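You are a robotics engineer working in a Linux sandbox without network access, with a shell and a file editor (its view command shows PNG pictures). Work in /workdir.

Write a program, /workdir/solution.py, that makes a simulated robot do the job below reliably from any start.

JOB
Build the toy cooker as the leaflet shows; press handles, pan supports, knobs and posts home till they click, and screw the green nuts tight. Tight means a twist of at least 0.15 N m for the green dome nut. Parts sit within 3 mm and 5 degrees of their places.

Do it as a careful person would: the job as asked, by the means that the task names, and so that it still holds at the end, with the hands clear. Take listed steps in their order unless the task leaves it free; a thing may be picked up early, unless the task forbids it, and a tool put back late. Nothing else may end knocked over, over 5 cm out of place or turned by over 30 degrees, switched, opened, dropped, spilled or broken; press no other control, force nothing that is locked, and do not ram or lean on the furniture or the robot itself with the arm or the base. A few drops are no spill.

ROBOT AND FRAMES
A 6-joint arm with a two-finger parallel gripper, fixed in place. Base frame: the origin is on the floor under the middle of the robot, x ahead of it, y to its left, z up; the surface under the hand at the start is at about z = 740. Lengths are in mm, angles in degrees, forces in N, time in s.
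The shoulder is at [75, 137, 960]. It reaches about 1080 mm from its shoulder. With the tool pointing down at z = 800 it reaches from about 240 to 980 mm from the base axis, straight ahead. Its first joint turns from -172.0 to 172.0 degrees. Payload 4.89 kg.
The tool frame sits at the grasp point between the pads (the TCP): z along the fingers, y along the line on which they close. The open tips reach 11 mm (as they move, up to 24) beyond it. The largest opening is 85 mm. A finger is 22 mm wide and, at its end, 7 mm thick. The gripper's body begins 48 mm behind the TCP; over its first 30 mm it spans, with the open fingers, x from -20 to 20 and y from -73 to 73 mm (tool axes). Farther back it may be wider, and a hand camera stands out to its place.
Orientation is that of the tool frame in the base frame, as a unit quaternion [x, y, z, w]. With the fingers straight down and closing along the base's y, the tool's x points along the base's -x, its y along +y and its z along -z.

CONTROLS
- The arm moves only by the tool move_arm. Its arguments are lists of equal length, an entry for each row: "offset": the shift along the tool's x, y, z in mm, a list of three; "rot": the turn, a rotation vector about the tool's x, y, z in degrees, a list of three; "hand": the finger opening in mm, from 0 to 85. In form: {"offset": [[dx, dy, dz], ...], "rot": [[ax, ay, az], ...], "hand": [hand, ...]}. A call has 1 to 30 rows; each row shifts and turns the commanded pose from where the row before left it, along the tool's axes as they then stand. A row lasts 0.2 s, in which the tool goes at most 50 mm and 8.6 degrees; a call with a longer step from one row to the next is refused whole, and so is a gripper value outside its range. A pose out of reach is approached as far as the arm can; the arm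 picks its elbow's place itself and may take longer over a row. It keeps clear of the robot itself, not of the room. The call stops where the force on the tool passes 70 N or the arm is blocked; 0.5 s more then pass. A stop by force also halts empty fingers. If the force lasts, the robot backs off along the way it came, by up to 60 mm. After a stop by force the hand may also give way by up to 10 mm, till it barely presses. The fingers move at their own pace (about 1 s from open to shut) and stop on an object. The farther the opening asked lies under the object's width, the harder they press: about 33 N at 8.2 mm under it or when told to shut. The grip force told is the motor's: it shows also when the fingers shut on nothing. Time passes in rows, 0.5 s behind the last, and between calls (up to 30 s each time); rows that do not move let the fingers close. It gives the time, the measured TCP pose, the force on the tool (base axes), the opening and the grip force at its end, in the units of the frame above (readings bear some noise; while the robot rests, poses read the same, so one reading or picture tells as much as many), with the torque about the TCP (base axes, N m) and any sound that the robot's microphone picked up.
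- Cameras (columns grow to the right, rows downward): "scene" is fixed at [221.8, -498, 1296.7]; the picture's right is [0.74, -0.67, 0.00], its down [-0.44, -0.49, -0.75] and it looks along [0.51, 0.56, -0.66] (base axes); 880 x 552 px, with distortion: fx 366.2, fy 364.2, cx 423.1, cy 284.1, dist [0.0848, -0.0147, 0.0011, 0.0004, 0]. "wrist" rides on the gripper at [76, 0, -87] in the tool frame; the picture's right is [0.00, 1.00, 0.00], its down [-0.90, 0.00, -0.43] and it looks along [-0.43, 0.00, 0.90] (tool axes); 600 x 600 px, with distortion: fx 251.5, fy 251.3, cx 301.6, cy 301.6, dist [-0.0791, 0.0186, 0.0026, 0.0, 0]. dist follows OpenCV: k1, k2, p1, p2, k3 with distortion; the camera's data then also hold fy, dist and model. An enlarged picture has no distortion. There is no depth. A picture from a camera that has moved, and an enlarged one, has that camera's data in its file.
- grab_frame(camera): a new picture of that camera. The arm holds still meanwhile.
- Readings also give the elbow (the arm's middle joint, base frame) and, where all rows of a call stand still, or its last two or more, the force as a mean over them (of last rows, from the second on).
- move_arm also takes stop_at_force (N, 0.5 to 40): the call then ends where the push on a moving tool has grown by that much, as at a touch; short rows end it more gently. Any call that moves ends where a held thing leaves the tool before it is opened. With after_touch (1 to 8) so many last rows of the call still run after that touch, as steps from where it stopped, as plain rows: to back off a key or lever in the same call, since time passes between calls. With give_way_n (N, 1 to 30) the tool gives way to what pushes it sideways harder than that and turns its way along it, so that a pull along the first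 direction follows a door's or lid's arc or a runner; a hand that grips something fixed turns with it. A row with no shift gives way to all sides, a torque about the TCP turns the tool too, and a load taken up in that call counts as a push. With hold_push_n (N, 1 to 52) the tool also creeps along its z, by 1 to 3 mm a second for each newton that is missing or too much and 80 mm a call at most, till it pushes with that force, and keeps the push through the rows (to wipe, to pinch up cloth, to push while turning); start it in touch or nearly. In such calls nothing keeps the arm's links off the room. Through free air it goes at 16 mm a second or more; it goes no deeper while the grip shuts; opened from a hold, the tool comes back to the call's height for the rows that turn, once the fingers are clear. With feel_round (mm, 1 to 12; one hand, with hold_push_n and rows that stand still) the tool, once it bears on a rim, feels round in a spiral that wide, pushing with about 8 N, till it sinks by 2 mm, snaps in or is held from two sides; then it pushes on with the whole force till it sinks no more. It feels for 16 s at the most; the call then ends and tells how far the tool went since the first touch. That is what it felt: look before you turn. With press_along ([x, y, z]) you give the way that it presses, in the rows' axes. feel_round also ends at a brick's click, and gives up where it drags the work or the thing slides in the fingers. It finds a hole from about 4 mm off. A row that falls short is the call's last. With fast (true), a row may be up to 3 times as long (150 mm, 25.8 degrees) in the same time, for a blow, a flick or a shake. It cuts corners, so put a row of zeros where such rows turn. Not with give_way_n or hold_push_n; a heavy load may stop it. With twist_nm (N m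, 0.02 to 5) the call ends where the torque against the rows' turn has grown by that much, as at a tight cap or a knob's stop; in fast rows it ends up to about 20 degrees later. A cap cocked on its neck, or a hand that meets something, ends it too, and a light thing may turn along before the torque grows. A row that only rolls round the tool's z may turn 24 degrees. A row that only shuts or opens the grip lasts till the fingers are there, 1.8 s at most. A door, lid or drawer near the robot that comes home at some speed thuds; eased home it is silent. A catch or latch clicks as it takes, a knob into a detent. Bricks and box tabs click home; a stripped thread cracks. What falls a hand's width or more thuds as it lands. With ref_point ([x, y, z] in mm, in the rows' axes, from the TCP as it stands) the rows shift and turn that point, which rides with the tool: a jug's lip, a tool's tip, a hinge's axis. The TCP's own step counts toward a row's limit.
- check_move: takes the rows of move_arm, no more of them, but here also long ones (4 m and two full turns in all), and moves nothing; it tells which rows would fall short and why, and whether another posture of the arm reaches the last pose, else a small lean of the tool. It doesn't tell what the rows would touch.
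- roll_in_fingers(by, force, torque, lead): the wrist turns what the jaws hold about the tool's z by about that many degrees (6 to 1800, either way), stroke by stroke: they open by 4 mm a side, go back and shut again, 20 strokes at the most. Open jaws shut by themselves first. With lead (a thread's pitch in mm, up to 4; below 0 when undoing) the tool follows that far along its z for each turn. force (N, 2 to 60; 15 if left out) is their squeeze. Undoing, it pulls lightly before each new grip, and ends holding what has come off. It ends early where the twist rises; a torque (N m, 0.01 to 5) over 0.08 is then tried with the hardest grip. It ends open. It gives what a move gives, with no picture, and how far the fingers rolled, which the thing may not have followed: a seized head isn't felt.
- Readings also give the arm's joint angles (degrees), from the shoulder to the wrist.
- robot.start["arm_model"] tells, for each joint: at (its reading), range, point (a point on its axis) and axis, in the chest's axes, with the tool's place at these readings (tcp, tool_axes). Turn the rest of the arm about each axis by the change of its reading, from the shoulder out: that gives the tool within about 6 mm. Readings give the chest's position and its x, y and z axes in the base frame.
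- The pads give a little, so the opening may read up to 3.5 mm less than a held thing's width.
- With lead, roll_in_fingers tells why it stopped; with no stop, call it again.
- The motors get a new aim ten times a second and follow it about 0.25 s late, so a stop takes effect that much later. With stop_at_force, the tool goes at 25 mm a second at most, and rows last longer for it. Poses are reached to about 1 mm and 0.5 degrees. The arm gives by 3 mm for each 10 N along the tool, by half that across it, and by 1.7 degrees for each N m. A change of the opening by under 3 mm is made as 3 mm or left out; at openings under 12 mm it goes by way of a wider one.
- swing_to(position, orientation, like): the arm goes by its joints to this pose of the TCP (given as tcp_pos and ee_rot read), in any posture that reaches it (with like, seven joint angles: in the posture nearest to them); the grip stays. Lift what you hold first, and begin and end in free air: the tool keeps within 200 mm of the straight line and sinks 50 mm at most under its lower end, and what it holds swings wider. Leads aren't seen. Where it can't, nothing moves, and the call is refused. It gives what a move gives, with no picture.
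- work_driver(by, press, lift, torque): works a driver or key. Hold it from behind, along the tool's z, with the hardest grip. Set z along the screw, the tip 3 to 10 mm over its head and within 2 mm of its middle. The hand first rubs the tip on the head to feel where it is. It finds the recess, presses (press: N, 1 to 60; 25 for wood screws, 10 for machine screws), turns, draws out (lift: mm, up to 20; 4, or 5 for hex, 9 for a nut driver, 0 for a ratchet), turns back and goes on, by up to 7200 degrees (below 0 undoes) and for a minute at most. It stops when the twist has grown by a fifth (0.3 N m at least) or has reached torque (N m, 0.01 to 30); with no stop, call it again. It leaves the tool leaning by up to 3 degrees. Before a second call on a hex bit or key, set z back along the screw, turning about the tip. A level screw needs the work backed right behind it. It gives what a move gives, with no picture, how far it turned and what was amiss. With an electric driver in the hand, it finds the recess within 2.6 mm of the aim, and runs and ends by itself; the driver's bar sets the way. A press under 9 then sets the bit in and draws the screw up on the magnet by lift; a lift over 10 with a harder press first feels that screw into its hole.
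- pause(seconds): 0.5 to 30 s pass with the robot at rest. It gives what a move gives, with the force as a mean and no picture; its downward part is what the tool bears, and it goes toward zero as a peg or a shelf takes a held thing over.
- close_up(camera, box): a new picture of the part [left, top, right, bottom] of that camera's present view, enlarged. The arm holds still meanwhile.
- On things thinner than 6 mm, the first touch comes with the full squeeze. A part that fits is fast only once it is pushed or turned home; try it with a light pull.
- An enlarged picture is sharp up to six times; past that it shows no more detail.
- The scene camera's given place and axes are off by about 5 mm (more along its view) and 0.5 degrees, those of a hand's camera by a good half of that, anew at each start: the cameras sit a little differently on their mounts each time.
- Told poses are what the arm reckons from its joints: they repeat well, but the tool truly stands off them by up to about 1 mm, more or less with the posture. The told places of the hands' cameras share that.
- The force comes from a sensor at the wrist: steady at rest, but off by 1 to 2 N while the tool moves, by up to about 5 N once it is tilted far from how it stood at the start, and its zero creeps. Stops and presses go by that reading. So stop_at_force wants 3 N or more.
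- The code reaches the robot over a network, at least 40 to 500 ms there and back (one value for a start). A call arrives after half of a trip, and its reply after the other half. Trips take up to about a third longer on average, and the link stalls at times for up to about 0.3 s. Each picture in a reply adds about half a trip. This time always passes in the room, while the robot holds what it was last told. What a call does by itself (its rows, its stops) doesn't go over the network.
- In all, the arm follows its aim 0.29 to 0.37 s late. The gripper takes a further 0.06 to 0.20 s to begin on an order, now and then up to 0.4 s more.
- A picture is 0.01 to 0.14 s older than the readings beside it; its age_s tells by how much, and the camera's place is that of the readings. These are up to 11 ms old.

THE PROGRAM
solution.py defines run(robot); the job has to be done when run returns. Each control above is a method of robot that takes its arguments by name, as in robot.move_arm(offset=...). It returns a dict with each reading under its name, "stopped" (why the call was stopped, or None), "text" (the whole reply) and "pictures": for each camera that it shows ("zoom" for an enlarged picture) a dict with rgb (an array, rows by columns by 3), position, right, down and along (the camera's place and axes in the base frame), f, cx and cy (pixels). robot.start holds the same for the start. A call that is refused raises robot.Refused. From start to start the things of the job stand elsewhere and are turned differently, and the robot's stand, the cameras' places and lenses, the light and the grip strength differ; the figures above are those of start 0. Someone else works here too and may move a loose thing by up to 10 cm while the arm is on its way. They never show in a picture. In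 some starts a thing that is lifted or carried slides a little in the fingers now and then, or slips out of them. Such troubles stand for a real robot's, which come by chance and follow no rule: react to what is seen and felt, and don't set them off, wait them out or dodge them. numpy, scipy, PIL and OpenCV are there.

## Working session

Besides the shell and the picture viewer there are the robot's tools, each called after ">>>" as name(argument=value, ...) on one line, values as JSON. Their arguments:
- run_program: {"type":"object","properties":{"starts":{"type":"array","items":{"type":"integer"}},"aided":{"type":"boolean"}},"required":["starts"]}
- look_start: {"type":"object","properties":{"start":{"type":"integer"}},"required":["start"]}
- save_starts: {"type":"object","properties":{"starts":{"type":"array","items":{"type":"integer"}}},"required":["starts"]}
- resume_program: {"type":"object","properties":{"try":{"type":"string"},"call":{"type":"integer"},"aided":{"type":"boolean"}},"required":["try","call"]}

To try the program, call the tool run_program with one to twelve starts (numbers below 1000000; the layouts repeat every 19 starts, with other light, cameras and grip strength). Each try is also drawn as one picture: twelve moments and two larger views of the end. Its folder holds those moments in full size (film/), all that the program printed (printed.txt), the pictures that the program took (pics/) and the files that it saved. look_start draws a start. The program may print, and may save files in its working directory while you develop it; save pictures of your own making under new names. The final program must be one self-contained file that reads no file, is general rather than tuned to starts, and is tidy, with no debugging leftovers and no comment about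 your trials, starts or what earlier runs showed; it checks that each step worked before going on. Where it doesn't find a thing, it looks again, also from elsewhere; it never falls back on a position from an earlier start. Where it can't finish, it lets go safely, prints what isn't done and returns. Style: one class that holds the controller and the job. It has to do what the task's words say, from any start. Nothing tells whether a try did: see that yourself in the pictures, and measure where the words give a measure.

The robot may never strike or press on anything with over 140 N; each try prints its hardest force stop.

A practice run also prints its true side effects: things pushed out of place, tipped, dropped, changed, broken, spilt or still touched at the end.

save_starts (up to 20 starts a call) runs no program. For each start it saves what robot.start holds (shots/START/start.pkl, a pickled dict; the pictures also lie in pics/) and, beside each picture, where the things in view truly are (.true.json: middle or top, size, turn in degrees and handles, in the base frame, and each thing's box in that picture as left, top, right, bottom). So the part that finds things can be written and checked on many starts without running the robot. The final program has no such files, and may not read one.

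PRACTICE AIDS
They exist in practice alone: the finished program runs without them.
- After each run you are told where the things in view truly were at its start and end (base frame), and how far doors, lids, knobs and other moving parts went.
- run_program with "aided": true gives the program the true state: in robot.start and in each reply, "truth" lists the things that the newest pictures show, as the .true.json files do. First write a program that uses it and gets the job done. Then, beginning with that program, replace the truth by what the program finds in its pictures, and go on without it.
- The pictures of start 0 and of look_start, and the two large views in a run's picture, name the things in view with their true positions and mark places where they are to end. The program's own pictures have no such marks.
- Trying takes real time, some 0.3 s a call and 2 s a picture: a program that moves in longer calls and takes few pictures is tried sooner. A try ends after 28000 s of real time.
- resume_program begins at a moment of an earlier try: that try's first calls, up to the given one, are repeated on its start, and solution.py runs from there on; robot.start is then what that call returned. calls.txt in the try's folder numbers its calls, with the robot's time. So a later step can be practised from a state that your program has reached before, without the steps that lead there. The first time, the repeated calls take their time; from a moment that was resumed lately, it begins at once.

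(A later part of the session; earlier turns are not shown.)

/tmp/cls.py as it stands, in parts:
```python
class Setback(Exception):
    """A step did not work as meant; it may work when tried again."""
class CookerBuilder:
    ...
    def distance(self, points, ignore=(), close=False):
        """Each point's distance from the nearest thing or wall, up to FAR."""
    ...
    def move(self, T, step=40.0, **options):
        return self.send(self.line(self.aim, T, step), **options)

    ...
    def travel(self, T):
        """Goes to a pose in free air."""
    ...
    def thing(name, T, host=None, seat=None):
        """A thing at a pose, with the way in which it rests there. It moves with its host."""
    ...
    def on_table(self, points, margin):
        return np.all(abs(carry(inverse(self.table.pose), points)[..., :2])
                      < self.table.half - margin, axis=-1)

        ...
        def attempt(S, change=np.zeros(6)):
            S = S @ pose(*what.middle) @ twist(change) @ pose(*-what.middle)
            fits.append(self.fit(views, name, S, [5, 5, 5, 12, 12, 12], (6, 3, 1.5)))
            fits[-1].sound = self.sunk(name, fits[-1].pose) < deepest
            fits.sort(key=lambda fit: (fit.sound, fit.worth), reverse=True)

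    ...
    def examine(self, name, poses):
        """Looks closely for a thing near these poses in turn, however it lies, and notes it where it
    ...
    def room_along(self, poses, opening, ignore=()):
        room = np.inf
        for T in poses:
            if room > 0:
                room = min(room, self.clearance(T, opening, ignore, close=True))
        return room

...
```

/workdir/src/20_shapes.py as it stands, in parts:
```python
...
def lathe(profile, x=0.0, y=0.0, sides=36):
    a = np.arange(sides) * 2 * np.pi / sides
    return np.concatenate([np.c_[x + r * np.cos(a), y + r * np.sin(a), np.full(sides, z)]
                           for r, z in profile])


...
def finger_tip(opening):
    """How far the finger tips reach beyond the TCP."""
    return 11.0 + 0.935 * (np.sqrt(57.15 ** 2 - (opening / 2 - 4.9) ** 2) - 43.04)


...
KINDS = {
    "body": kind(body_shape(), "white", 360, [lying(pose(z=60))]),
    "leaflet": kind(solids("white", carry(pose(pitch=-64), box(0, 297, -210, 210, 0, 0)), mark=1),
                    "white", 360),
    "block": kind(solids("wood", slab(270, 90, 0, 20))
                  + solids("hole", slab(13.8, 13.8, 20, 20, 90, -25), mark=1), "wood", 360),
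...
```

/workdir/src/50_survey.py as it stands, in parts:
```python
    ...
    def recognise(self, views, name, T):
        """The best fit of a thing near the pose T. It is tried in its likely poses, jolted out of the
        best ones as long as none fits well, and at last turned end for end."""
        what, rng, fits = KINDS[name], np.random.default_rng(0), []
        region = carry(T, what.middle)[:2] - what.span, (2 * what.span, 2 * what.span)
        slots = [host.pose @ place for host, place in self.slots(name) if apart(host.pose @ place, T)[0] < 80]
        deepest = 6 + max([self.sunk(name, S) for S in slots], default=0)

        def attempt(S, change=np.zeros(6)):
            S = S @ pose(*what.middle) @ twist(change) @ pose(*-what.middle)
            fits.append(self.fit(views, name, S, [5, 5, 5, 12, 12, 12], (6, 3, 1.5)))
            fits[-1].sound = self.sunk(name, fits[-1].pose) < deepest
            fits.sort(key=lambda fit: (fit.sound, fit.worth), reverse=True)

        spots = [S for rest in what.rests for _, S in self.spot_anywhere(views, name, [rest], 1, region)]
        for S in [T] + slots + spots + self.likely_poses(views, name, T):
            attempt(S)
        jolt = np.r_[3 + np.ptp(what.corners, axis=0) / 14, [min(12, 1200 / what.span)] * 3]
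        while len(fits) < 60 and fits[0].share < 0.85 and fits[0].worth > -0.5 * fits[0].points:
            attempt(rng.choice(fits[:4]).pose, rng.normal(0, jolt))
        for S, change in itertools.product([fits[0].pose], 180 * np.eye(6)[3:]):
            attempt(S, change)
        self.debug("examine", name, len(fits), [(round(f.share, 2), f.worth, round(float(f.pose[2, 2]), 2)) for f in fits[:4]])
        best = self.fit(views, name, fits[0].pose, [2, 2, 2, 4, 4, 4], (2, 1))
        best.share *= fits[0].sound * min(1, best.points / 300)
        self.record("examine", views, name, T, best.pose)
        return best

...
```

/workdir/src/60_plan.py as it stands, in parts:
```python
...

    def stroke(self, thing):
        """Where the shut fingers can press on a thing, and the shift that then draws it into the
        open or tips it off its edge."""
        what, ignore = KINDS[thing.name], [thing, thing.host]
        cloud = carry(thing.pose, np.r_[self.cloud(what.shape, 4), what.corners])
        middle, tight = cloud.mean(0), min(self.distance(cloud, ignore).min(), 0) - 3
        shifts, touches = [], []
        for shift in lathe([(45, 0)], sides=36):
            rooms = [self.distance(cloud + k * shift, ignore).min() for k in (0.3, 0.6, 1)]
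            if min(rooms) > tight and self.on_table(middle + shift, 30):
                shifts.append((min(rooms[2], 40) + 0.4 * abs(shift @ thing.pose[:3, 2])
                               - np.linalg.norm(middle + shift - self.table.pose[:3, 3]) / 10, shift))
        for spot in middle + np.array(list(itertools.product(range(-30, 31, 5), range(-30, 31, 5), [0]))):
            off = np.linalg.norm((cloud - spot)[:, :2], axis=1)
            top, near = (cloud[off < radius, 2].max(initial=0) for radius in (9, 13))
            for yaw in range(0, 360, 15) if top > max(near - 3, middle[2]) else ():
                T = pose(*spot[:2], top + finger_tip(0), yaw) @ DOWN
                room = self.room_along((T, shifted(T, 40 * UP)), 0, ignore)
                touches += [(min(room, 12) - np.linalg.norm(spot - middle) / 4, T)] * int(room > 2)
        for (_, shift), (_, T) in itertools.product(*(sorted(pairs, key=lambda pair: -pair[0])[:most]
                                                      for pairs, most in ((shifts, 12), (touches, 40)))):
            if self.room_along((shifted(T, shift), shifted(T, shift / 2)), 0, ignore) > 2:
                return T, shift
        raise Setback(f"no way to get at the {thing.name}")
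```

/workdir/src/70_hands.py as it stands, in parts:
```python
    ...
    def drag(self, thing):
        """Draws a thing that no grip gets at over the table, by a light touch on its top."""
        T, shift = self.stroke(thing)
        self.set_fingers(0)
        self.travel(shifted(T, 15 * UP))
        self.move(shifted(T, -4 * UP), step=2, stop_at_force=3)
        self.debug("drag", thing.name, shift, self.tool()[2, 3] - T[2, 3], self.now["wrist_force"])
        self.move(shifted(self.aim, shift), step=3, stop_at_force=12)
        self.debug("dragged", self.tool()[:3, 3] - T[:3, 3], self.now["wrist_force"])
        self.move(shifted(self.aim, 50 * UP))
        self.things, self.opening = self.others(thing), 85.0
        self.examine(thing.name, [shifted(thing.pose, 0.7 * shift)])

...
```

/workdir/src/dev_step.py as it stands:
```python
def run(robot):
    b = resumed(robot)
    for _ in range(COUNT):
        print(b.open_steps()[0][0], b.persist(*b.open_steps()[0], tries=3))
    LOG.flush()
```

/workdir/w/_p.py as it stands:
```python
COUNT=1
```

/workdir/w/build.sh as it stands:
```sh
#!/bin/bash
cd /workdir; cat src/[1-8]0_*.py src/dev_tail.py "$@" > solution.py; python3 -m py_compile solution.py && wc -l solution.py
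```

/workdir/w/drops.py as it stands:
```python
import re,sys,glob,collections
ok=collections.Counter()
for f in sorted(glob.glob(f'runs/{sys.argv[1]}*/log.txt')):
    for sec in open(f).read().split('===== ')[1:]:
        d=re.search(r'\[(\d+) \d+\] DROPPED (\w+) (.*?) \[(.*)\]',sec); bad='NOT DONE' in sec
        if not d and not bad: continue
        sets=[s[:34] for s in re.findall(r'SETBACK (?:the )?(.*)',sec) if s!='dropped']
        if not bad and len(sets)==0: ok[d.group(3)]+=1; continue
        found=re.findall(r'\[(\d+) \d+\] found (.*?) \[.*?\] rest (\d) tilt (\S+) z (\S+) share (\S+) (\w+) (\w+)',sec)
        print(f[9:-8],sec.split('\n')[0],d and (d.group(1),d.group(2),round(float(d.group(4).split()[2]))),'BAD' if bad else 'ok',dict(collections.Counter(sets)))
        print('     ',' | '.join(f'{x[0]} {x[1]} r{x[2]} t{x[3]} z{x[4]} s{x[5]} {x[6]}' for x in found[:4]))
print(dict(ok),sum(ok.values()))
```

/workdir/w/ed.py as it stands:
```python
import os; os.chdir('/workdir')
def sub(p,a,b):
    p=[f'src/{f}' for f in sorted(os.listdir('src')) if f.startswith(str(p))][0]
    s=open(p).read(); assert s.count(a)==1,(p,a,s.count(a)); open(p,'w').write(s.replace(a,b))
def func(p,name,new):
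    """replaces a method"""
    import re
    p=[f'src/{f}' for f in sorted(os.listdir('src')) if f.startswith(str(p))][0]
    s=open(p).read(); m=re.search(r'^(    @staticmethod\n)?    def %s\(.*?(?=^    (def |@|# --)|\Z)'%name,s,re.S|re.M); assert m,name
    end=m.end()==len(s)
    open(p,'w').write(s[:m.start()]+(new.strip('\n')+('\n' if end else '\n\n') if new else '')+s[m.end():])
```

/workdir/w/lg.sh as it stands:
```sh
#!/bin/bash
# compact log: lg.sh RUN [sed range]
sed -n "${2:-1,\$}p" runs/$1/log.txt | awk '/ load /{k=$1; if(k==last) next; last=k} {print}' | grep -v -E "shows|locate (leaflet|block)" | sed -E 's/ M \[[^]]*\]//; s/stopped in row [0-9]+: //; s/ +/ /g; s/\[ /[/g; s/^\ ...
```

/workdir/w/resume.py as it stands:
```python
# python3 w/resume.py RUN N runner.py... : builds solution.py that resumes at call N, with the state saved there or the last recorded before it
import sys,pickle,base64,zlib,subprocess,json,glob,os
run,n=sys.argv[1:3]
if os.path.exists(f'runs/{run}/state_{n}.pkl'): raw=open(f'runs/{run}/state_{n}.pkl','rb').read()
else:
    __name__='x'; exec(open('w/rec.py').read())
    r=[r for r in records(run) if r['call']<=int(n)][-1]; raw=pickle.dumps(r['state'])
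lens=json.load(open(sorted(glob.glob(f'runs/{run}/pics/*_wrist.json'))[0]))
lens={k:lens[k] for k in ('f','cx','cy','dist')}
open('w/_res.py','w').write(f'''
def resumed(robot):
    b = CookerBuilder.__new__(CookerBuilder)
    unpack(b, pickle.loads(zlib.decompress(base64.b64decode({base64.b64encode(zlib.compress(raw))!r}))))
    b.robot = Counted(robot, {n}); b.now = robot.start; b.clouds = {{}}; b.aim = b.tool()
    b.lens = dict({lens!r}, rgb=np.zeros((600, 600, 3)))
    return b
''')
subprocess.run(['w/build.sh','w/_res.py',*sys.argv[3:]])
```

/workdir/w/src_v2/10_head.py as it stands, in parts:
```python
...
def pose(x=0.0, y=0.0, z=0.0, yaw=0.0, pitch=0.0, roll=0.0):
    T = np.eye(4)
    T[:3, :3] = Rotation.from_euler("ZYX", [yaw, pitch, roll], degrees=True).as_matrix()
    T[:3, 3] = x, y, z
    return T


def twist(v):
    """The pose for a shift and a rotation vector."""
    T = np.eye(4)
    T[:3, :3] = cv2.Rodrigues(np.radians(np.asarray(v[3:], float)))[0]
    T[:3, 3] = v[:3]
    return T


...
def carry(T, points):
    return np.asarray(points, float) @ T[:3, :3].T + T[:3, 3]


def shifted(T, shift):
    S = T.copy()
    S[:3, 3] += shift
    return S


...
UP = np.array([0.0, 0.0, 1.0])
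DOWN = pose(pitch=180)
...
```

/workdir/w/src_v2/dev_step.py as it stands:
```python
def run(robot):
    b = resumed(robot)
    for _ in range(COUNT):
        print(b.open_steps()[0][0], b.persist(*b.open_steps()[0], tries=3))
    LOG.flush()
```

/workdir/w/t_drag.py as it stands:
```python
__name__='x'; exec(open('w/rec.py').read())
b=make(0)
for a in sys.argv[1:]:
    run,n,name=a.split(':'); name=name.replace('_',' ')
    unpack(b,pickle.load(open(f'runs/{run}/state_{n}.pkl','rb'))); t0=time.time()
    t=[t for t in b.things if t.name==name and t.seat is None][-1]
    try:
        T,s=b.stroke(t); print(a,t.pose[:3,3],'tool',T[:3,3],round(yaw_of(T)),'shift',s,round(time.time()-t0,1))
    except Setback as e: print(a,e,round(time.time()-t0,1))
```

View /workdir/w/a.png

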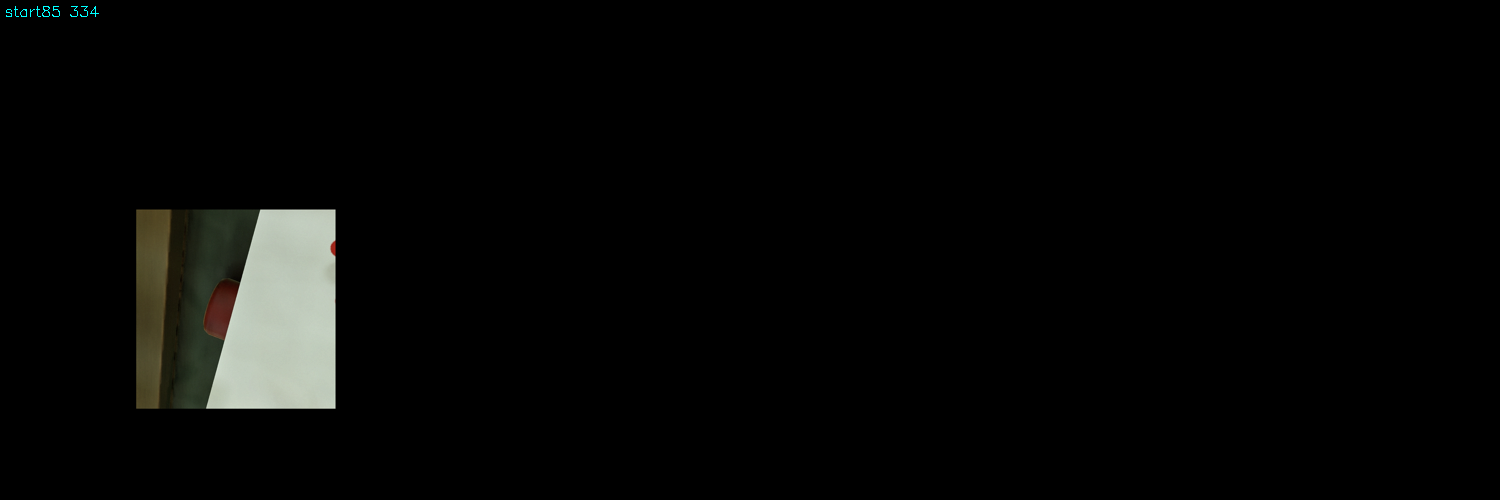

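```bash
cd /workdir; python3 - <<'E'
exec(open('/workdir/w/ed.py').read())
func(60,'stroke','''
    def stroke(self, thing):
        """A stroke of the shut fingers that brings a thing into the open or tips it off its edge:
        where it begins, behind the thing or else on its top, and its shift."""
        what, ignore = KINDS[thing.name], [thing, thing.host]
        cloud = carry(thing.pose, np.r_[self.cloud(what.shape, 4), what.corners])
        middle, tight, strokes = cloud.mean(0), min(self.distance(cloud, ignore).min(), 0) - 3, []
        for way in lathe([(1, 0)], sides=72):
            rooms = [self.distance(cloud + far * way, ignore).min() for far in (12, 30, 55)]
            if min(rooms) < tight or not self.on_table(middle + 55 * way, 30):
                continue
            worth = (min(rooms[2], 40) + 20 * abs(way @ thing.pose[:3, 2])
                     - np.linalg.norm(middle + 55 * way - self.table.pose[:3, 3]) / 10)
            for aside in (0, -4, 4, -8, 8, -12, 12, -16, 16):
                start = middle + aside * np.cross(UP, way)
                lane = cloud[abs((cloud - start) @ np.cross(UP, way)) < 8]
                if len(lane):
                    along, top = (lane - start) @ way, lane[:, 2].max()
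                    for ahead, z, bonus in ((along.min() - 16, max(top - 8, cloud[:, 2].min() + 6.5), 25),
                                            (along[lane[:, 2] > top - 1.5].max(), top, 0)):
                        tips = np.r_[(start + ahead * way)[:2], z + finger_tip(0)]
                        strokes.append((worth + bonus - abs(aside), tips, (45 + bonus) * way))
        for _, tips, shift in sorted(strokes, key=lambda stroke: -stroke[0])[:400]:
            poses = [pose(*tips, np.degrees(np.arctan2(shift[1], shift[0])) + yaw) @ DOWN for yaw in range(0, 360, 45)]
            rooms = [self.room_along([shifted(T, way) for way in (0 * UP, shift, shift / 2, 40 * UP)], 0, ignore)
                     for T in poses]
            if max(rooms) > 2:
                return poses[np.argmax(np.minimum(rooms, 20))], shift
        raise Setback(f"no way to get at the {thing.name}")
''')
sub(70,'''"""Draws a thing that no grip gets at over the table, by a light touch on its top."""''','''"""Slides a thing that no grip gets at over the table, and looks how it then lies."""''')
sub(70,'''        self.travel(shifted(T, 15 * UP))
        self.move(shifted(T, -4 * UP), step=2''','''        self.travel(shifted(T, 25 * UP))
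        self.move(shifted(T, -4 * UP), step=2''')
sub(70,'''        self.examine(thing.name, [shifted(thing.pose, 0.7 * shift)])''','''        self.examine(thing.name, [shifted(thing.pose, share * shift) for share in (0.8, 0)])''')
E
python3 w/t_drag.py 025_start81:152:spout 025_start85:153:red_handle 025_start82:512:support 025_start82:851:nut 025_start85:624:support;  python3 w/resume.py 025_start85 153 w/_p.py src/dev_step.py
```

```text
025_start81:152:spout [ 599.38 -158.28  751.49] tool [ 576.7  -173.6   778.21] -75 shift [67.61 18.12  0.  ] 3.4
025_start85:153:red_handle [ 791.52 -112.89  752.59] tool [ 788.03 -116.08  788.48] 100 shift [-44.32  -7.81   0.  ] 4.2
025_start82:512:support [ 754.25 -297.92  762.71] tool [ 747.1  -269.47  790.28] 105 shift [ 18.12 -67.61   0.  ] 0.2
025_start82:851:nut [484.61  47.75 763.76] tool [483.75  83.08 775.95] -175 shift [-45.   -53.62   0.  ] 8.1
025_start85:624:support [ 811.29 -108.61  768.2 ] tool [ 766.86 -117.07  805.03] -90 shift [70.  0.  0.] 4.7
1976 solution.py
```

```bash
cd /workdir; python3 - <<'E'
exec(open('/workdir/w/ed.py').read())
sub(60,'np.cross(UP, way)) < 8]','np.cross(UP, way)) < 9]')
E
python3 w/t_drag.py 025_start85:153:red_handle;  python3 w/resume.py 025_start81 152 w/_p.py src/dev_step.py
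```

```text
025_start85:153:red_handle [ 791.52 -112.89  752.59] tool [ 788.03 -116.08  788.48] 100 shift [-44.32  -7.81   0.  ] 4.1
1976 solution.py
```

>>> resume_program(try="025_start81", call=152)

```text
start 81: the program ran to its end; ended at 606 s after 109 calls; force stops 0; side effects: none; picture: runs/027_start81/film.png
truly, at the start (base frame, mm): toy cooker body middle [666.0, -25.0, 779.0], turned 18.0 degrees; toy sink middle [775.0, 316.0, 756.0], turned -39.0 degrees; toy spout middle [604.0, -466.0, 748.0], turned -61.0 degrees; toy hob ring middle [663.0, 331.0, 745.0], turned 121.0 degrees; toy hob ring middle [671.0, 458.0, 745.0], turned -169.0 degrees; tiled back panel middle [652.0, -231.0, 788.0], turned 4.0 degrees; blue top rail middle [634.0, 205.0, 745.0], turned -1.0 degrees; red tap handle middle [715.0, -377.0, 749.0], turned 18.0 degrees; blue tap handle middle [568.0, 331.0, 749.0], turned -158.0 degrees; toy pan support middle [755.0, -519.0, 746.0], turned 142.0 degrees; toy cooker knob middle [865.0, 452.0, 749.0], turned 22.0 degrees; grooved post middle [656.0, -281.0, 807.0], turned -86.0 degrees; green dome nut middle [694.0, -442.0, 752.0], turned 22.0 degrees; toy pan support middle [579.0, -362.0, 746.0], turned -2.0 degrees; toy cooker knob middle [530.0, 143.0, 749.0], turned 91.0 degrees; grooved post middle [566.0, -288.0, 807.0], turned -86.0 degrees
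truly, at the end (base frame, mm): toy cooker body middle [666.0, -25.0, 779.0], turned 18.0 degrees; toy sink middle [596.0, -84.0, 798.0], turned 18.0 degrees; toy spout middle [625.0, -150.0, 748.0], turned 43.0 degrees; toy hob ring middle [663.0, 331.0, 745.0], turned 121.0 degrees; toy hob ring middle [671.0, 458.0, 745.0], turned -169.0 degrees; tiled back panel middle [652.0, -233.0, 788.0], turned 4.0 degrees; blue top rail middle [634.0, 205.0, 745.0], turned -1.0 degrees; red tap handle middle [715.0, -377.0, 749.0], turned 18.0 degrees; blue tap handle middle [568.0, 331.0, 749.0], turned -158.0 degrees; toy pan support middle [755.0, -519.0, 746.0], turned 142.0 degrees; toy cooker knob middle [865.0, 452.0, 749.0], turned 22.0 degrees; grooved post middle [656.0, -281.0, 807.0], turned -86.0 degrees; green dome nut middle [694.0, -442.0, 752.0], turned 22.0 degrees; toy pan support middle [579.0, -362.0, 746.0], turned -2.0 degrees; toy cooker knob middle [530.0, 143.0, 749.0], turned 91.0 degrees; grooved post middle [566.0, -288.0, 807.0], turned -86.0 degrees
Setback at the sink: the sink is not in sight
sink True
```

```bash
cd /workdir; W=150 w/lg.sh 027_start81 | grep -v -E "load|above|down|pushed|body" | head -40
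```

```text
152 SETBACK the sink is not in sight
166 seek sink [(0.46, [682.0, -9.0, 833.0]), (0.42, [582.0, -79.0, 801.0]), (0.34, [788.0, -47.0, 833.0])]
177 examine sink 63 [(0.43, -119, -1.0), (0.39, -169, -1.0), (0.4, -182, -0.89), (0.33, -196, -0.98)]
188 examine sink 5 [(0.18, -434, -0.94), (0.18, -434, -0.94), (0.19, -1372, 0.97), (0.15, -1511, 0.96)]
199 examine sink 4 [(0.27, -283, -1.0), (0.14, -574, -0.99), (0.1, -1541, 1.0), (0.11, -1576, 1.0)]
203 drag sink [69.73 6.1 0. ] -3.80 [0.3, 0.2, 0.5]
204 dragged [45.32 3.5 -3.61] [-0.3, 0.1, 0.0]
216 examine sink 63 [(0.7, 297, -0.86), (0.7, 297, -0.86), (0.56, 242, 0.91), (0.52, 140, 0.91)]
226 examine sink 21 [(0.86, 1562, 1.0), (0.76, 1433, 1.0), (0.76, 1407, 1.0), (0.67, 500, -0.99)]
229 look sink [-0.27 -0.14 0.01 -0. -0. -0.04] share 0.62 259 627
233 grip sink lean 0 skew -15 off [0.88 0. 0.73] width 58.8 force 28.8 [0.3, 0.2, 3.2]
239 laid 1.54 the force on the tool changed by as much as was asked; the commanded pose now lies on the row's line, as far along as the tool got [-0.3
243 look sink [-0.62 -0.16 0. 0. 0. -1.2 ] share 0.96 703 725
247 grip sink lean 0 skew 0 off [0.32 -0. -0.26] width 57.6 force 25.9 [0.4, -0.6, 0.7]
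258 pressed off [0.23 -0.43 -2.06 -0.09 -0.07 0.16] F [-0.3, -0.1, 0.3] w 57.6 clicks 0 the force o
261 sits sink [0.63 0.52 1.06] share 0.74 572 712
```

```bash
cd /workdir; python3 - <<'E'
exec(open('/workdir/w/ed.py').read())
sub(50,'''        def attempt(S, change=np.zeros(6)):
            S = S @ pose(*what.middle) @ twist(change) @ pose(*-what.middle)
''','''        def attempt(S, change=np.eye(4)):
            S = S @ pose(*what.middle) @ change @ pose(*-what.middle)
''')
sub(50,'''            attempt(rng.choice(fits[:4]).pose, rng.normal(0, jolt))
        for S, change in itertools.product([fits[0].pose], 180 * np.eye(6)[3:]):
            attempt(S, change)''','''            attempt(rng.choice(fits[:4]).pose, twist(rng.normal(0, jolt)) @ pose(roll=180 * (len(fits) % 3 == 0)))
        for S, change in itertools.product([fits[0].pose], (pose(yaw=180), pose(pitch=180), pose(roll=180))):
            attempt(S, change)''')
sub(50,'while len(fits) < 60 and','while len(fits) < 80 and')
E
S=370 python3 w/t_ex.py 027_start81:177,216 017_start6:sink 017_start5:sink
```

```text
027_start81 177 sink: old 0.39/-173 new 0.39/-175/741 moved 0 rest 1 tilt 2 z 57 18s
027_start81 216 sink: old 0.65/197 new 0.49/74/1616 moved 31 rest 0 tilt 24 z 74 16s
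017_start6 56 sink: old 0.47/170 new 0.69/1114/1864 moved 24 rest 0 tilt 15 z 57 10s
017_start5 56 sink: old 0.47/95 new 0.52/122/1098 moved 1 rest 1 tilt 12 z 4 17s
```

View /workdir/w/a.png

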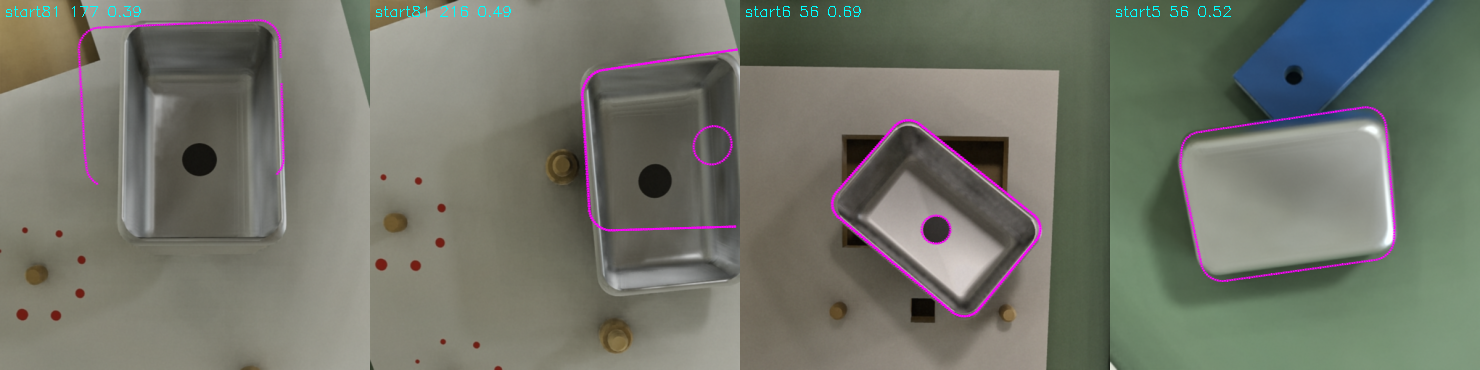

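```bash
cd /workdir; python3 - <<'E'
exec(open('/workdir/w/ed.py').read())
sub(50,'''            attempt(rng.choice(fits[:4]).pose, twist(rng.normal(0, jolt)) @ pose(roll=180 * (len(fits) % 3 == 0)))
        for S, change in itertools.product([fits[0].pose], (pose(yaw=180), pose(pitch=180), pose(roll=180))):
            attempt(S, change)''','''            attempt(rng.choice(fits[:4]).pose, twist(rng.normal(0, jolt)) @ turns[rng.integers(8) * (len(fits) % 2)])
        for S, turn in itertools.product([fits[0].pose], turns):
            attempt(S, turn)''')
sub(50,'''        jolt = np.r_''','''        turns = [pose(yaw=yaw, roll=roll) for yaw in (0, 90, 180, 270) for roll in (0, 180)]
        jolt = np.r_''')
sub(50,'''best ones as long as none fits well, and at last turned end for end."""''','''best ones as long as none fits well, and at last turned over and round."""''')
E
S=370 python3 w/t_ex.py 027_start81:177,216 017_start6:sink 025_start81:59
```

```text
027_start81 177 sink: old 0.39/-173 new 0.74/1518/2598 moved 31 rest 0 tilt 18 z 70 20s
027_start81 216 sink: old 0.65/197 new 0.57/181/661 moved 17 rest 1 tilt 23 z 79 14s
017_start6 56 sink: old 0.47/170 new 0.70/1121/1863 moved 24 rest 0 tilt 15 z 57 16s
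025_start81 59 sink: old 0.15/-1434 new 0.15/-550/1046 moved 29 rest 1 tilt 23 z 107 3s
```

```bash
cd /workdir; w/build.sh src/dev_drop.py; python3 -c "import ast;ast.parse(open('solution.py').read())"
```

```text
2004 solution.py
```

>>> run_program(starts=[93,94,95,96,97,98,99,100])

```text
start 93: the program ran to its end; ended at 8118 s after 2248 calls; force stops 0; side effects: none; picture: runs/028_start93/film.png
truly, at the start (base frame, mm): toy cooker body middle [715.0, -100.0, 779.0], turned -90.0 degrees; toy sink middle [911.0, 166.0, 756.0], turned 15.0 degrees; toy spout middle [554.0, -177.0, 748.0], turned -144.0 degrees; toy hob ring middle [848.0, 372.0, 745.0], turned -63.0 degrees; toy hob ring middle [620.0, 234.0, 745.0], turned 9.0 degrees; tiled back panel middle [716.0, -329.0, 788.0], turned -3.0 degrees; blue top rail middle [686.0, 113.0, 745.0], turned -8.0 degrees; red tap handle middle [825.0, -458.0, 749.0], turned 15.0 degrees; blue tap handle middle [832.0, 210.0, 749.0], turned 17.0 degrees; toy pan support middle [862.0, -206.0, 746.0], turned 61.0 degrees; toy cooker knob middle [869.0, 40.0, 749.0], turned 117.0 degrees; grooved post middle [714.0, -379.0, 807.0], turned -93.0 degrees; green dome nut middle [742.0, -467.0, 752.0], turned 148.0 degrees; toy pan support middle [613.0, -467.0, 746.0], turned -12.0 degrees; toy cooker knob middle [663.0, 336.0, 749.0], turned -12.0 degrees; grooved post middle [624.0, -375.0, 807.0], turned -93.0 degrees
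truly, at the end (base frame, mm): toy cooker body middle [715.0, -100.0, 779.0], turned -90.0 degrees; toy sink middle [950.0, 244.0, 767.0], turned -61.0 degrees; toy spout middle [498.0, -252.0, 748.0], turned 106.0 degrees; toy hob ring middle [726.0, -208.0, 805.0], turned -138.0 degrees; toy hob ring middle [727.0, -134.0, 805.0], turned -35.0 degrees; tiled back panel middle [793.0, -99.0, 844.0], turned -90.0 degrees; blue top rail middle [792.0, -100.0, 895.0], turned -90.0 degrees; red tap handle middle [877.0, -462.0, 749.0], turned 16.0 degrees; blue tap handle middle [740.0, -58.0, 809.0], turned -108.0 degrees; toy pan support middle [727.0, -208.0, 817.0], turned 0.0 degrees; toy cooker knob middle [653.0, -133.0, 809.0], turned -178.0 degrees; grooved post middle [793.0, 32.0, 846.0], turned -90.0 degrees; green dome nut middle [793.0, 32.0, 913.0], turned 76.0 degrees; toy pan support middle [727.0, -133.0, 817.0], turned 0.0 degrees; toy cooker knob middle [653.0, -208.0, 809.0], turned -58.0 degrees; grooved post middle [793.0, -232.0, 846.0], turned -90.0 degrees
NOT DONE 0 sink
NOT DONE 1 spout
NOT DONE 2 red handle
end at 8117.4 cpu 2017 ['sink', 'spout', 'red handle']

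start 94: the program ran to its end; ended at 5087 s after 1789 calls; force stops 0; side effects: none; picture: runs/028_start94/film.png
truly, at the start (base frame, mm): toy cooker body middle [666.0, -103.0, 779.0], turned -91.0 degrees; toy sink middle [794.0, 216.0, 756.0], turned 174.0 degrees; toy spout middle [908.0, -523.0, 748.0], turned 168.0 degrees; toy hob ring middle [568.0, 226.0, 745.0], turned -102.0 degrees; toy hob ring middle [991.0, 162.0, 745.0], turned 162.0 degrees; tiled back panel middle [714.0, -304.0, 788.0], turned 0.0 degrees; blue top rail middle [694.0, 110.0, 745.0], turned -7.0 degrees; red tap handle middle [869.0, -118.0, 749.0], turned -137.0 degrees; blue tap handle middle [914.0, 281.0, 749.0], turned 32.0 degrees; toy pan support middle [804.0, -472.0, 746.0], turned 84.0 degrees; toy cooker knob middle [706.0, 209.0, 749.0], turned 131.0 degrees; grooved post middle [714.0, -354.0, 807.0], turned -90.0 degrees; green dome nut middle [756.0, -656.0, 752.0], turned 56.0 degrees; toy pan support middle [624.0, -514.0, 746.0], turned -180.0 degrees; toy cooker knob middle [699.0, 279.0, 749.0], turned -97.0 degrees; grooved post middle [624.0, -354.0, 807.0], turned -90.0 degrees
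truly, at the end (base frame, mm): toy cooker body middle [666.0, -103.0, 779.0], turned -91.0 degrees; toy sink middle [632.0, -18.0, 798.0], turned 89.0 degrees; toy spout middle [676.0, -18.0, 822.0], turned -91.0 degrees; toy hob ring middle [677.0, -211.0, 805.0], turned 141.0 degrees; toy hob ring middle [677.0, -136.0, 805.0], turned 132.0 degrees; tiled back panel middle [744.0, -103.0, 844.0], turned -91.0 degrees; blue top rail middle [743.0, -103.0, 895.0], turned -90.0 degrees; red tap handle middle [692.0, 25.0, 809.0], turned -61.0 degrees; blue tap handle middle [692.0, -61.0, 809.0], turned -30.0 degrees; toy pan support middle [678.0, -136.0, 817.0], turned 90.0 degrees; toy cooker knob middle [604.0, -135.0, 809.0], turned 104.0 degrees; grooved post middle [745.0, 28.0, 846.0], turned -91.0 degrees; green dome nut middle [745.0, 28.0, 913.0], turned 70.0 degrees; toy pan support middle [677.0, -211.0, 817.0], turned 179.0 degrees; toy cooker knob middle [639.0, -14.0, 800.0], turned -134.0 degrees; grooved post middle [743.0, -236.0, 846.0], turned -91.0 degrees
NOT DONE 9 knob
end at 5086.9 cpu 1024 ['knob']

start 95: the program ran to its end; ended at 6636 s after 1979 calls; force stops 0; side effects: none; picture: runs/028_start95/film.png
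truly, at the start (base frame, mm): toy cooker body middle [676.0, -76.0, 779.0], turned -170.0 degrees; toy sink middle [742.0, 265.0, 756.0], turned -180.0 degrees; toy spout middle [518.0, -406.0, 748.0], turned -18.0 degrees; toy hob ring middle [527.0, 236.0, 745.0], turned -129.0 degrees; toy hob ring middle [874.0, 402.0, 745.0], turned 128.0 degrees; tiled back panel middle [604.0, -284.0, 788.0], turned -8.0 degrees; blue top rail middle [713.0, 104.0, 745.0], turned 8.0 degrees; red tap handle middle [583.0, -537.0, 749.0], turned 152.0 degrees; blue tap handle middle [704.0, 177.0, 749.0], turned 171.0 degrees; toy pan support middle [674.0, -479.0, 746.0], turned -21.0 degrees; toy cooker knob middle [826.0, 325.0, 749.0], turned 18.0 degrees; grooved post middle [597.0, -334.0, 807.0], turned -98.0 degrees; green dome nut middle [608.0, -425.0, 752.0], turned -90.0 degrees; toy pan support middle [771.0, -544.0, 746.0], turned -129.0 degrees; toy cooker knob middle [528.0, 320.0, 749.0], turned -115.0 degrees; grooved post middle [508.0, -321.0, 807.0], turned -98.0 degrees
truly, at the end (base frame, mm): toy cooker body middle [676.0, -76.0, 779.0], turned -170.0 degrees; toy sink middle [754.0, -27.0, 798.0], turned -170.0 degrees; toy spout middle [727.0, -65.0, 808.0], turned -38.0 degrees; toy hob ring middle [571.0, -107.0, 805.0], turned -178.0 degrees; toy hob ring middle [646.0, -94.0, 805.0], turned 93.0 degrees; tiled back panel middle [689.0, -153.0, 844.0], turned 10.0 degrees; blue top rail middle [689.0, -152.0, 895.0], turned 10.0 degrees; red tap handle middle [806.0, -79.0, 809.0], turned 156.0 degrees; blue tap handle middle [693.0, 172.0, 749.0], turned 169.0 degrees; toy pan support middle [645.0, -94.0, 817.0], turned 10.0 degrees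; toy cooker knob middle [633.0, -21.0, 809.0], turned -24.0 degrees; grooved post middle [819.0, -130.0, 846.0], turned 10.0 degrees; green dome nut middle [819.0, -130.0, 913.0], turned -90.0 degrees; toy pan support middle [572.0, -107.0, 817.0], turned -80.0 degrees; toy cooker knob middle [559.0, -34.0, 809.0], turned 70.0 degrees; grooved post middle [559.0, -176.0, 846.0], turned 10.0 degrees
NOT DONE 1 spout
NOT DONE 3 blue handle
end at 6635.4 cpu 1417 ['spout', 'blue handle']

start 96: the program ran to its end; ended at 6033 s after 2059 calls; force stops 0; side effects: none; picture: runs/028_start96/film.png
truly, at the start (base frame, mm): toy cooker body middle [660.0, 30.0, 779.0], turned 61.0 degrees; toy sink middle [743.0, 262.0, 756.0], turned -175.0 degrees; toy spout middle [767.0, -523.0, 748.0], turned 130.0 degrees; toy hob ring middle [876.0, 168.0, 745.0], turned 151.0 degrees; toy hob ring middle [701.0, 362.0, 745.0], turned 87.0 degrees; tiled back panel middle [748.0, -199.0, 788.0], turned -4.0 degrees; blue top rail middle [812.0, 502.0, 745.0], turned -10.0 degrees; red tap handle middle [553.0, -448.0, 749.0], turned 136.0 degrees; blue tap handle middle [860.0, 405.0, 749.0], turned 99.0 degrees; toy pan support middle [924.0, -340.0, 746.0], turned 49.0 degrees; toy cooker knob middle [933.0, 287.0, 749.0], turned -51.0 degrees; grooved post middle [745.0, -249.0, 807.0], turned -94.0 degrees; green dome nut middle [803.0, -452.0, 752.0], turned -175.0 degrees; toy pan support middle [665.0, -348.0, 746.0], turned 156.0 degrees; toy cooker knob middle [550.0, 374.0, 749.0], turned 73.0 degrees; grooved post middle [655.0, -243.0, 807.0], turned -94.0 degrees
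truly, at the end (base frame, mm): 
NOT DONE 0 sink
NOT DONE 3 blue handle
end at 6032.6 cpu 943 ['sink', 'blue handle']

start 97: the program ran to its end; ended at 2210 s after 856 calls; force stops 0; side effects: none; picture: runs/028_start97/film.png
truly, at the start (base frame, mm): toy cooker body middle [592.0, 21.0, 779.0], turned -90.0 degrees; toy sink middle [605.0, 429.0, 756.0], turned 60.0 degrees; toy spout middle [529.0, -426.0, 748.0], turned 118.0 degrees; toy hob ring middle [423.0, -25.0, 745.0], turned -149.0 degrees; toy hob ring middle [660.0, 540.0, 745.0], turned 134.0 degrees; tiled back panel middle [565.0, -210.0, 788.0], turned 0.0 degrees; blue top rail middle [552.0, 231.0, 745.0], turned -8.0 degrees; red tap handle middle [656.0, -390.0, 749.0], turned -125.0 degrees; blue tap handle middle [639.0, 315.0, 749.0], turned 92.0 degrees; toy pan support middle [764.0, -289.0, 746.0], turned 115.0 degrees; toy cooker knob middle [427.0, 62.0, 749.0], turned 32.0 degrees; grooved post middle [565.0, -260.0, 807.0], turned -90.0 degrees; green dome nut middle [765.0, -456.0, 752.0], turned -161.0 degrees; toy pan support middle [397.0, -127.0, 746.0], turned -111.0 degrees; toy cooker knob middle [505.0, 336.0, 749.0], turned 168.0 degrees; grooved post middle [475.0, -260.0, 807.0], turned -90.0 degrees
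truly, at the end (base frame, mm): toy cooker body middle [592.0, 21.0, 779.0], turned -90.0 degrees; toy sink middle [557.0, 106.0, 798.0], turned -91.0 degrees; toy spout middle [602.0, 105.0, 822.0], turned -90.0 degrees; toy hob ring middle [604.0, -12.0, 805.0], turned -145.0 degrees; toy hob ring middle [604.0, -87.0, 805.0], turned 59.0 degrees; tiled back panel middle [670.0, 21.0, 844.0], turned -90.0 degrees; blue top rail middle [670.0, 22.0, 895.0], turned -90.0 degrees; red tap handle middle [616.0, 149.0, 809.0], turned -33.0 degrees; blue tap handle middle [617.0, 63.0, 809.0], turned 31.0 degrees; toy pan support middle [604.0, -87.0, 817.0], turned 89.0 degrees; toy cooker knob middle [530.0, -13.0, 809.0], turned 18.0 degrees; grooved post middle [669.0, 153.0, 846.0], turned 90.0 degrees; green dome nut middle [669.0, 153.0, 913.0], turned -112.0 degrees; toy pan support middle [604.0, -12.0, 817.0], turned -90.0 degrees; toy cooker knob middle [530.0, -88.0, 809.0], turned 96.0 degrees; grooved post middle [670.0, -111.0, 846.0], turned -90.0 degrees
end at 2210.3 cpu 172 []

start 98: the program ran to its end; ended at 2992 s after 1193 calls; force stops 0; side effects: none; picture: runs/028_start98/film.png
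truly, at the start (base frame, mm): toy cooker body middle [722.0, -46.0, 779.0], turned -87.0 degrees; toy sink middle [882.0, 3.0, 756.0], turned -112.0 degrees; toy spout middle [551.0, -92.0, 748.0], turned 62.0 degrees; toy hob ring middle [767.0, 358.0, 745.0], turned -82.0 degrees; toy hob ring middle [923.0, 283.0, 745.0], turned -160.0 degrees; tiled back panel middle [731.0, -249.0, 788.0], turned 4.0 degrees; blue top rail middle [687.0, 159.0, 745.0], turned 7.0 degrees; red tap handle middle [531.0, -318.0, 749.0], turned 127.0 degrees; blue tap handle middle [675.0, 383.0, 749.0], turned 147.0 degrees; toy pan support middle [765.0, -498.0, 746.0], turned 162.0 degrees; toy cooker knob middle [658.0, 267.0, 749.0], turned 101.0 degrees; grooved post middle [734.0, -298.0, 807.0], turned -86.0 degrees; green dome nut middle [748.0, -389.0, 752.0], turned -58.0 degrees; toy pan support middle [564.0, -437.0, 746.0], turned 32.0 degrees; toy cooker knob middle [876.0, 178.0, 749.0], turned 151.0 degrees; grooved post middle [645.0, -304.0, 807.0], turned -86.0 degrees
truly, at the end (base frame, mm): toy cooker body middle [722.0, -46.0, 779.0], turned -87.0 degrees; toy sink middle [683.0, 37.0, 798.0], turned 93.0 degrees; toy spout middle [728.0, 40.0, 822.0], turned -88.0 degrees; toy hob ring middle [735.0, -78.0, 805.0], turned -113.0 degrees; toy hob ring middle [739.0, -153.0, 805.0], turned 135.0 degrees; tiled back panel middle [799.0, -42.0, 844.0], turned -87.0 degrees; blue top rail middle [799.0, -41.0, 895.0], turned 93.0 degrees; red tap handle middle [741.0, 83.0, 809.0], turned -127.0 degrees; blue tap handle middle [745.0, -3.0, 809.0], turned 92.0 degrees; toy pan support middle [735.0, -78.0, 817.0], turned -178.0 degrees; toy cooker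 knob middle [661.0, -82.0, 809.0], turned 59.0 degrees; grooved post middle [794.0, 90.0, 846.0], turned -88.0 degrees; green dome nut middle [794.0, 90.0, 913.0], turned 82.0 degrees; toy pan support middle [739.0, -153.0, 817.0], turned 3.0 degrees; toy cooker knob middle [665.0, -156.0, 809.0], turned 123.0 degrees; grooved post middle [806.0, -174.0, 846.0], turned -87.0 degrees
end at 2991.6 cpu 297 []

start 99: the program ran to its end; ended at 3615 s after 1206 calls; force stops 0; side effects: none; picture: runs/028_start99/film.png
truly, at the start (base frame, mm): toy cooker body middle [707.0, 15.0, 779.0], turned -90.0 degrees; toy sink middle [755.0, 356.0, 756.0], turned 57.0 degrees; toy spout middle [872.0, -26.0, 748.0], turned -44.0 degrees; toy hob ring middle [660.0, 342.0, 745.0], turned -95.0 degrees; toy hob ring middle [916.0, 298.0, 745.0], turned -43.0 degrees; tiled back panel middle [742.0, -244.0, 788.0], turned -13.0 degrees; blue top rail middle [737.0, 205.0, 745.0], turned 1.0 degrees; red tap handle middle [524.0, -370.0, 749.0], turned -148.0 degrees; blue tap handle middle [754.0, 488.0, 749.0], turned -165.0 degrees; toy pan support middle [539.0, -276.0, 746.0], turned 174.0 degrees; toy cooker knob middle [558.0, 2.0, 749.0], turned 165.0 degrees; grooved post middle [731.0, -293.0, 807.0], turned -103.0 degrees; green dome nut middle [860.0, -105.0, 752.0], turned -116.0 degrees; toy pan support middle [622.0, -424.0, 746.0], turned 19.0 degrees; toy cooker knob middle [584.0, 371.0, 749.0], turned -129.0 degrees; grooved post middle [643.0, -273.0, 807.0], turned -103.0 degrees
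truly, at the end (base frame, mm): toy cooker body middle [706.0, 15.0, 779.0], turned -90.0 degrees; toy sink middle [671.0, 100.0, 798.0], turned 90.0 degrees; toy spout middle [716.0, 100.0, 822.0], turned -90.0 degrees; toy hob ring middle [718.0, -18.0, 805.0], turned -121.0 degrees; toy hob ring middle [717.0, -93.0, 805.0], turned -76.0 degrees; tiled back panel middle [783.0, 15.0, 844.0], turned -90.0 degrees; blue top rail middle [783.0, 16.0, 895.0], turned -90.0 degrees; red tap handle middle [731.0, 143.0, 809.0], turned 39.0 degrees; blue tap handle middle [731.0, 57.0, 809.0], turned 120.0 degrees; toy pan support middle [717.0, -93.0, 817.0], turned 180.0 degrees; toy cooker knob middle [644.0, -18.0, 809.0], turned 151.0 degrees; grooved post middle [784.0, 147.0, 846.0], turned 89.0 degrees; green dome nut middle [784.0, 147.0, 913.0], turned -115.0 degrees; toy pan support middle [718.0, -18.0, 817.0], turned 0.0 degrees; toy cooker knob middle [665.0, 83.0, 795.0], turned -170.0 degrees; grooved post middle [783.0, -117.0, 846.0], turned -91.0 degrees
NOT DONE 9 knob
end at 3614.9 cpu 542 ['knob']

start 100: the program ran to its end; ended at 4652 s after 1425 calls; force stops 0; side effects: none; picture: runs/028_start100/film.png
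truly, at the start (base frame, mm): toy cooker body middle [666.0, -25.0, 779.0], turned 18.0 degrees; toy sink middle [775.0, 316.0, 756.0], turned -39.0 degrees; toy spout middle [604.0, -467.0, 748.0], turned -61.0 degrees; toy hob ring middle [664.0, 331.0, 745.0], turned 121.0 degrees; toy hob ring middle [671.0, 457.0, 745.0], turned -169.0 degrees; tiled back panel middle [652.0, -232.0, 788.0], turned 4.0 degrees; blue top rail middle [634.0, 205.0, 745.0], turned -1.0 degrees; red tap handle middle [715.0, -378.0, 749.0], turned 18.0 degrees; blue tap handle middle [568.0, 331.0, 749.0], turned -158.0 degrees; toy pan support middle [755.0, -519.0, 746.0], turned 142.0 degrees; toy cooker knob middle [866.0, 451.0, 749.0], turned 22.0 degrees; grooved post middle [656.0, -281.0, 807.0], turned -86.0 degrees; green dome nut middle [694.0, -442.0, 752.0], turned 22.0 degrees; toy pan support middle [579.0, -362.0, 746.0], turned -2.0 degrees; toy cooker knob middle [531.0, 143.0, 749.0], turned 91.0 degrees; grooved post middle [566.0, -288.0, 807.0], turned -86.0 degrees
truly, at the end (base frame, mm): toy cooker body middle [666.0, -25.0, 779.0], turned 18.0 degrees; toy sink middle [596.0, -84.0, 798.0], turned 18.0 degrees; toy spout middle [684.0, -502.0, 752.0], turned 32.0 degrees; toy hob ring middle [694.0, -4.0, 805.0], turned 95.0 degrees; toy hob ring middle [765.0, 20.0, 805.0], turned -66.0 degrees; tiled back panel middle [642.0, 48.0, 844.0], turned 18.0 degrees; blue top rail middle [641.0, 49.0, 895.0], turned 18.0 degrees; red tap handle middle [537.0, -41.0, 809.0], turned 63.0 degrees; blue tap handle middle [619.0, -14.0, 809.0], turned -36.0 degrees; toy pan support middle [765.0, 20.0, 817.0], turned 18.0 degrees; toy cooker knob middle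 [717.0, -74.0, 809.0], turned -12.0 degrees; grooved post middle [517.0, 9.0, 846.0], turned 18.0 degrees; green dome nut middle [768.0, 90.0, 913.0], turned 115.0 degrees; toy pan support middle [694.0, -3.0, 817.0], turned 17.0 degrees; toy cooker knob middle [788.0, -51.0, 809.0], turned -21.0 degrees; grooved post middle [768.0, 90.0, 846.0], turned 18.0 degrees
NOT DONE 1 spout
end at 4651.7 cpu 914 ['spout']
```

```bash
cd /workdir; python3 w/drops.py 028 | cut -c1-170 | tail -80
```

```text
start100 1 spout ('55', 'carry', 887) BAD {'spout is not in sight': 3, 'spout did not come between the fin': 1}
      339 spout r1 t36.9 z51.2 s0.39 body
start100 3 blue handle ('542', 'carry', 781) ok {'blue handle did not come between t': 1}
      625 blue handle r2 t0.9 z0.5 s0.94 None | 705 spout r0 t37.6 z42.8 s0.4 body | 716 blue handle r2 t1.0 z0.6 s0.95 None
start93 0 sink ('36', 'carry', 842) BAD {'sink did not come between the fing': 2, 'no way to get at the sink': 1, 'sink is not in sight': 1}
      130 sink r0 t65.6 z29.1 s0.54 None | 143 knob r0 t2.5 z-0.4 s0.81 None | 240 sink r0 t65.9 z29.2 s0.55 None | 337 sink r0 t65.9 z27.3 s0.52 None
start93 1 spout None BAD {'no way to take the spout to its se': 5}
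      625 sink r1 t12.6 z65.3 s0.37 body | 642 spout r1 t0.5 z0.1 s0.67 None | 660 spout r1 t0.3 z0.2 s0.71 None | 700 spout r1 t0.5 z-0.0 s0.68 None
start93 2 red handle None BAD {'no way to get at the red handle': 5}
      1387 red handle r0 t0.8 z0.3 s0.89 None | 1404 red handle r0 t6.8 z0.2 s0.75 None | 1421 red handle r0 t1.8 z0.2 s0.77 None
start94 0 sink ('36', 'carry', 843) ok {'sink is not in sight': 1}
      164 sink r0 t82.3 z23.9 s0.55 None | 193 sink r0 t82.3 z24.2 s0.54 None | 211 sink r0 t0.3 z-1.6 s0.82 None
start94 1 spout ('286', 'late', 783) ok {'spout slipped out of the fingers': 1}
      276 spout r1 t0.7 z0.7 s0.61 None | 313 spout r0 t2.0 z-0.1 s0.62 None
start94 7 support ('634', 'carry', 876) ok {'support is not in sight': 2}
      830 support r0 t0.3 z91.1 s0.94 None
start94 8 knob ('869', 'carry', 891) ok {'knob did not come between the fing': 2}
      924 knob r1 t18.7 z56.2 s0.41 body | 986 knob r1 t20.6 z62.8 s0.35 body | 1048 knob r1 t35.6 z52.9 s0.35 body
start94 9 knob None BAD {'knob is not in sight': 4, 'knob did not come between the fing': 1}
      1145 knob r1 t38.7 z53.3 s0.41 body | 1215 knob r1 t20.2 z56.1 s0.36 body | 1323 knob r1 t38.3 z64.6 s0.38 body
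start95 1 spout ('94', 'late', 846) BAD {'spout did not come between the fin': 4}
      175 spout r1 t77.9 z75.7 s0.59 body | 211 spout r1 t69.1 z71.3 s0.58 body | 291 spout r1 t56.0 z51.0 s0.62 body | 331 spout r1 t54.3 z48.8 s0.61 body
start95 3 blue handle None BAD {'blue handle is not in sight': 1, 'no way to take the blue handle to ': 4}
      775 blue handle r0 t1.9 z-0.3 s0.94 None | 792 blue handle r0 t4.3 z-0.3 s0.86 None | 808 blue handle r0 t1.4 z-0.3 s0.95 None | 825 blue handle r0 t0.7 z-0.5 s0.96
start96 0 sink ('37', 'carry', 855) BAD {'sink is not in sight': 4}
      175 support r0 t0.8 z0.3 s0.88 None
start96 2 red handle ('611', 'carry', 783) ok {'red handle is not where it was': 1}
      603 red handle r0 t2.6 z-0.1 s1.0 None | 683 red handle r1 t0.9 z0.2 s0.89 None
start96 3 blue handle ('740', 'carry', 843) BAD {"blue handle is in the fingers' way": 4}
      811 blue handle r2 t1.6 z0.6 s0.97 None | 837 blue handle r2 t1.5 z0.6 s0.88 None | 863 blue handle r2 t0.8 z0.4 s0.91 None | 955 blue handle r2 t1.2 z0.4 s0.92 Non
start97 15 nut ('766', 'carry', 938) ok {'nut slipped out of the fingers': 1}
      757 nut r0 t2.3 z1.4 s0.99 None | 792 nut r1 t0.4 z1.3 s0.94 None
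start98 7 support ('405', 'carry', 902) ok {'support did not come between the f': 1}
      396 support r0 t0.0 z-0.2 s0.89 None | 428 support r1 t32.3 z12.6 s0.76 None | 478 support r0 t0.1 z-0.3 s0.96 None
start98 13 rail ('725', 'carry', 938) ok {'rail did not go into its seat': 1}
      776 rail r0 t28.8 z49.7 s0.95 None
start99 9 knob ('513', 'carry', 891) BAD {'knob did not come between the fing': 1, 'knob is not in sight': 3}
      569 knob r0 t22.2 z57.2 s0.36 body | 595 knob r1 t39.9 z63.5 s0.36 body
{'red handle': 5, 'ring': 11, 'support': 10, 'knob': 10, 'post': 5, 'rail': 6, 'nut': 13, 'blue handle': 1, 'sink': 3, 'spout': 4} 68
```

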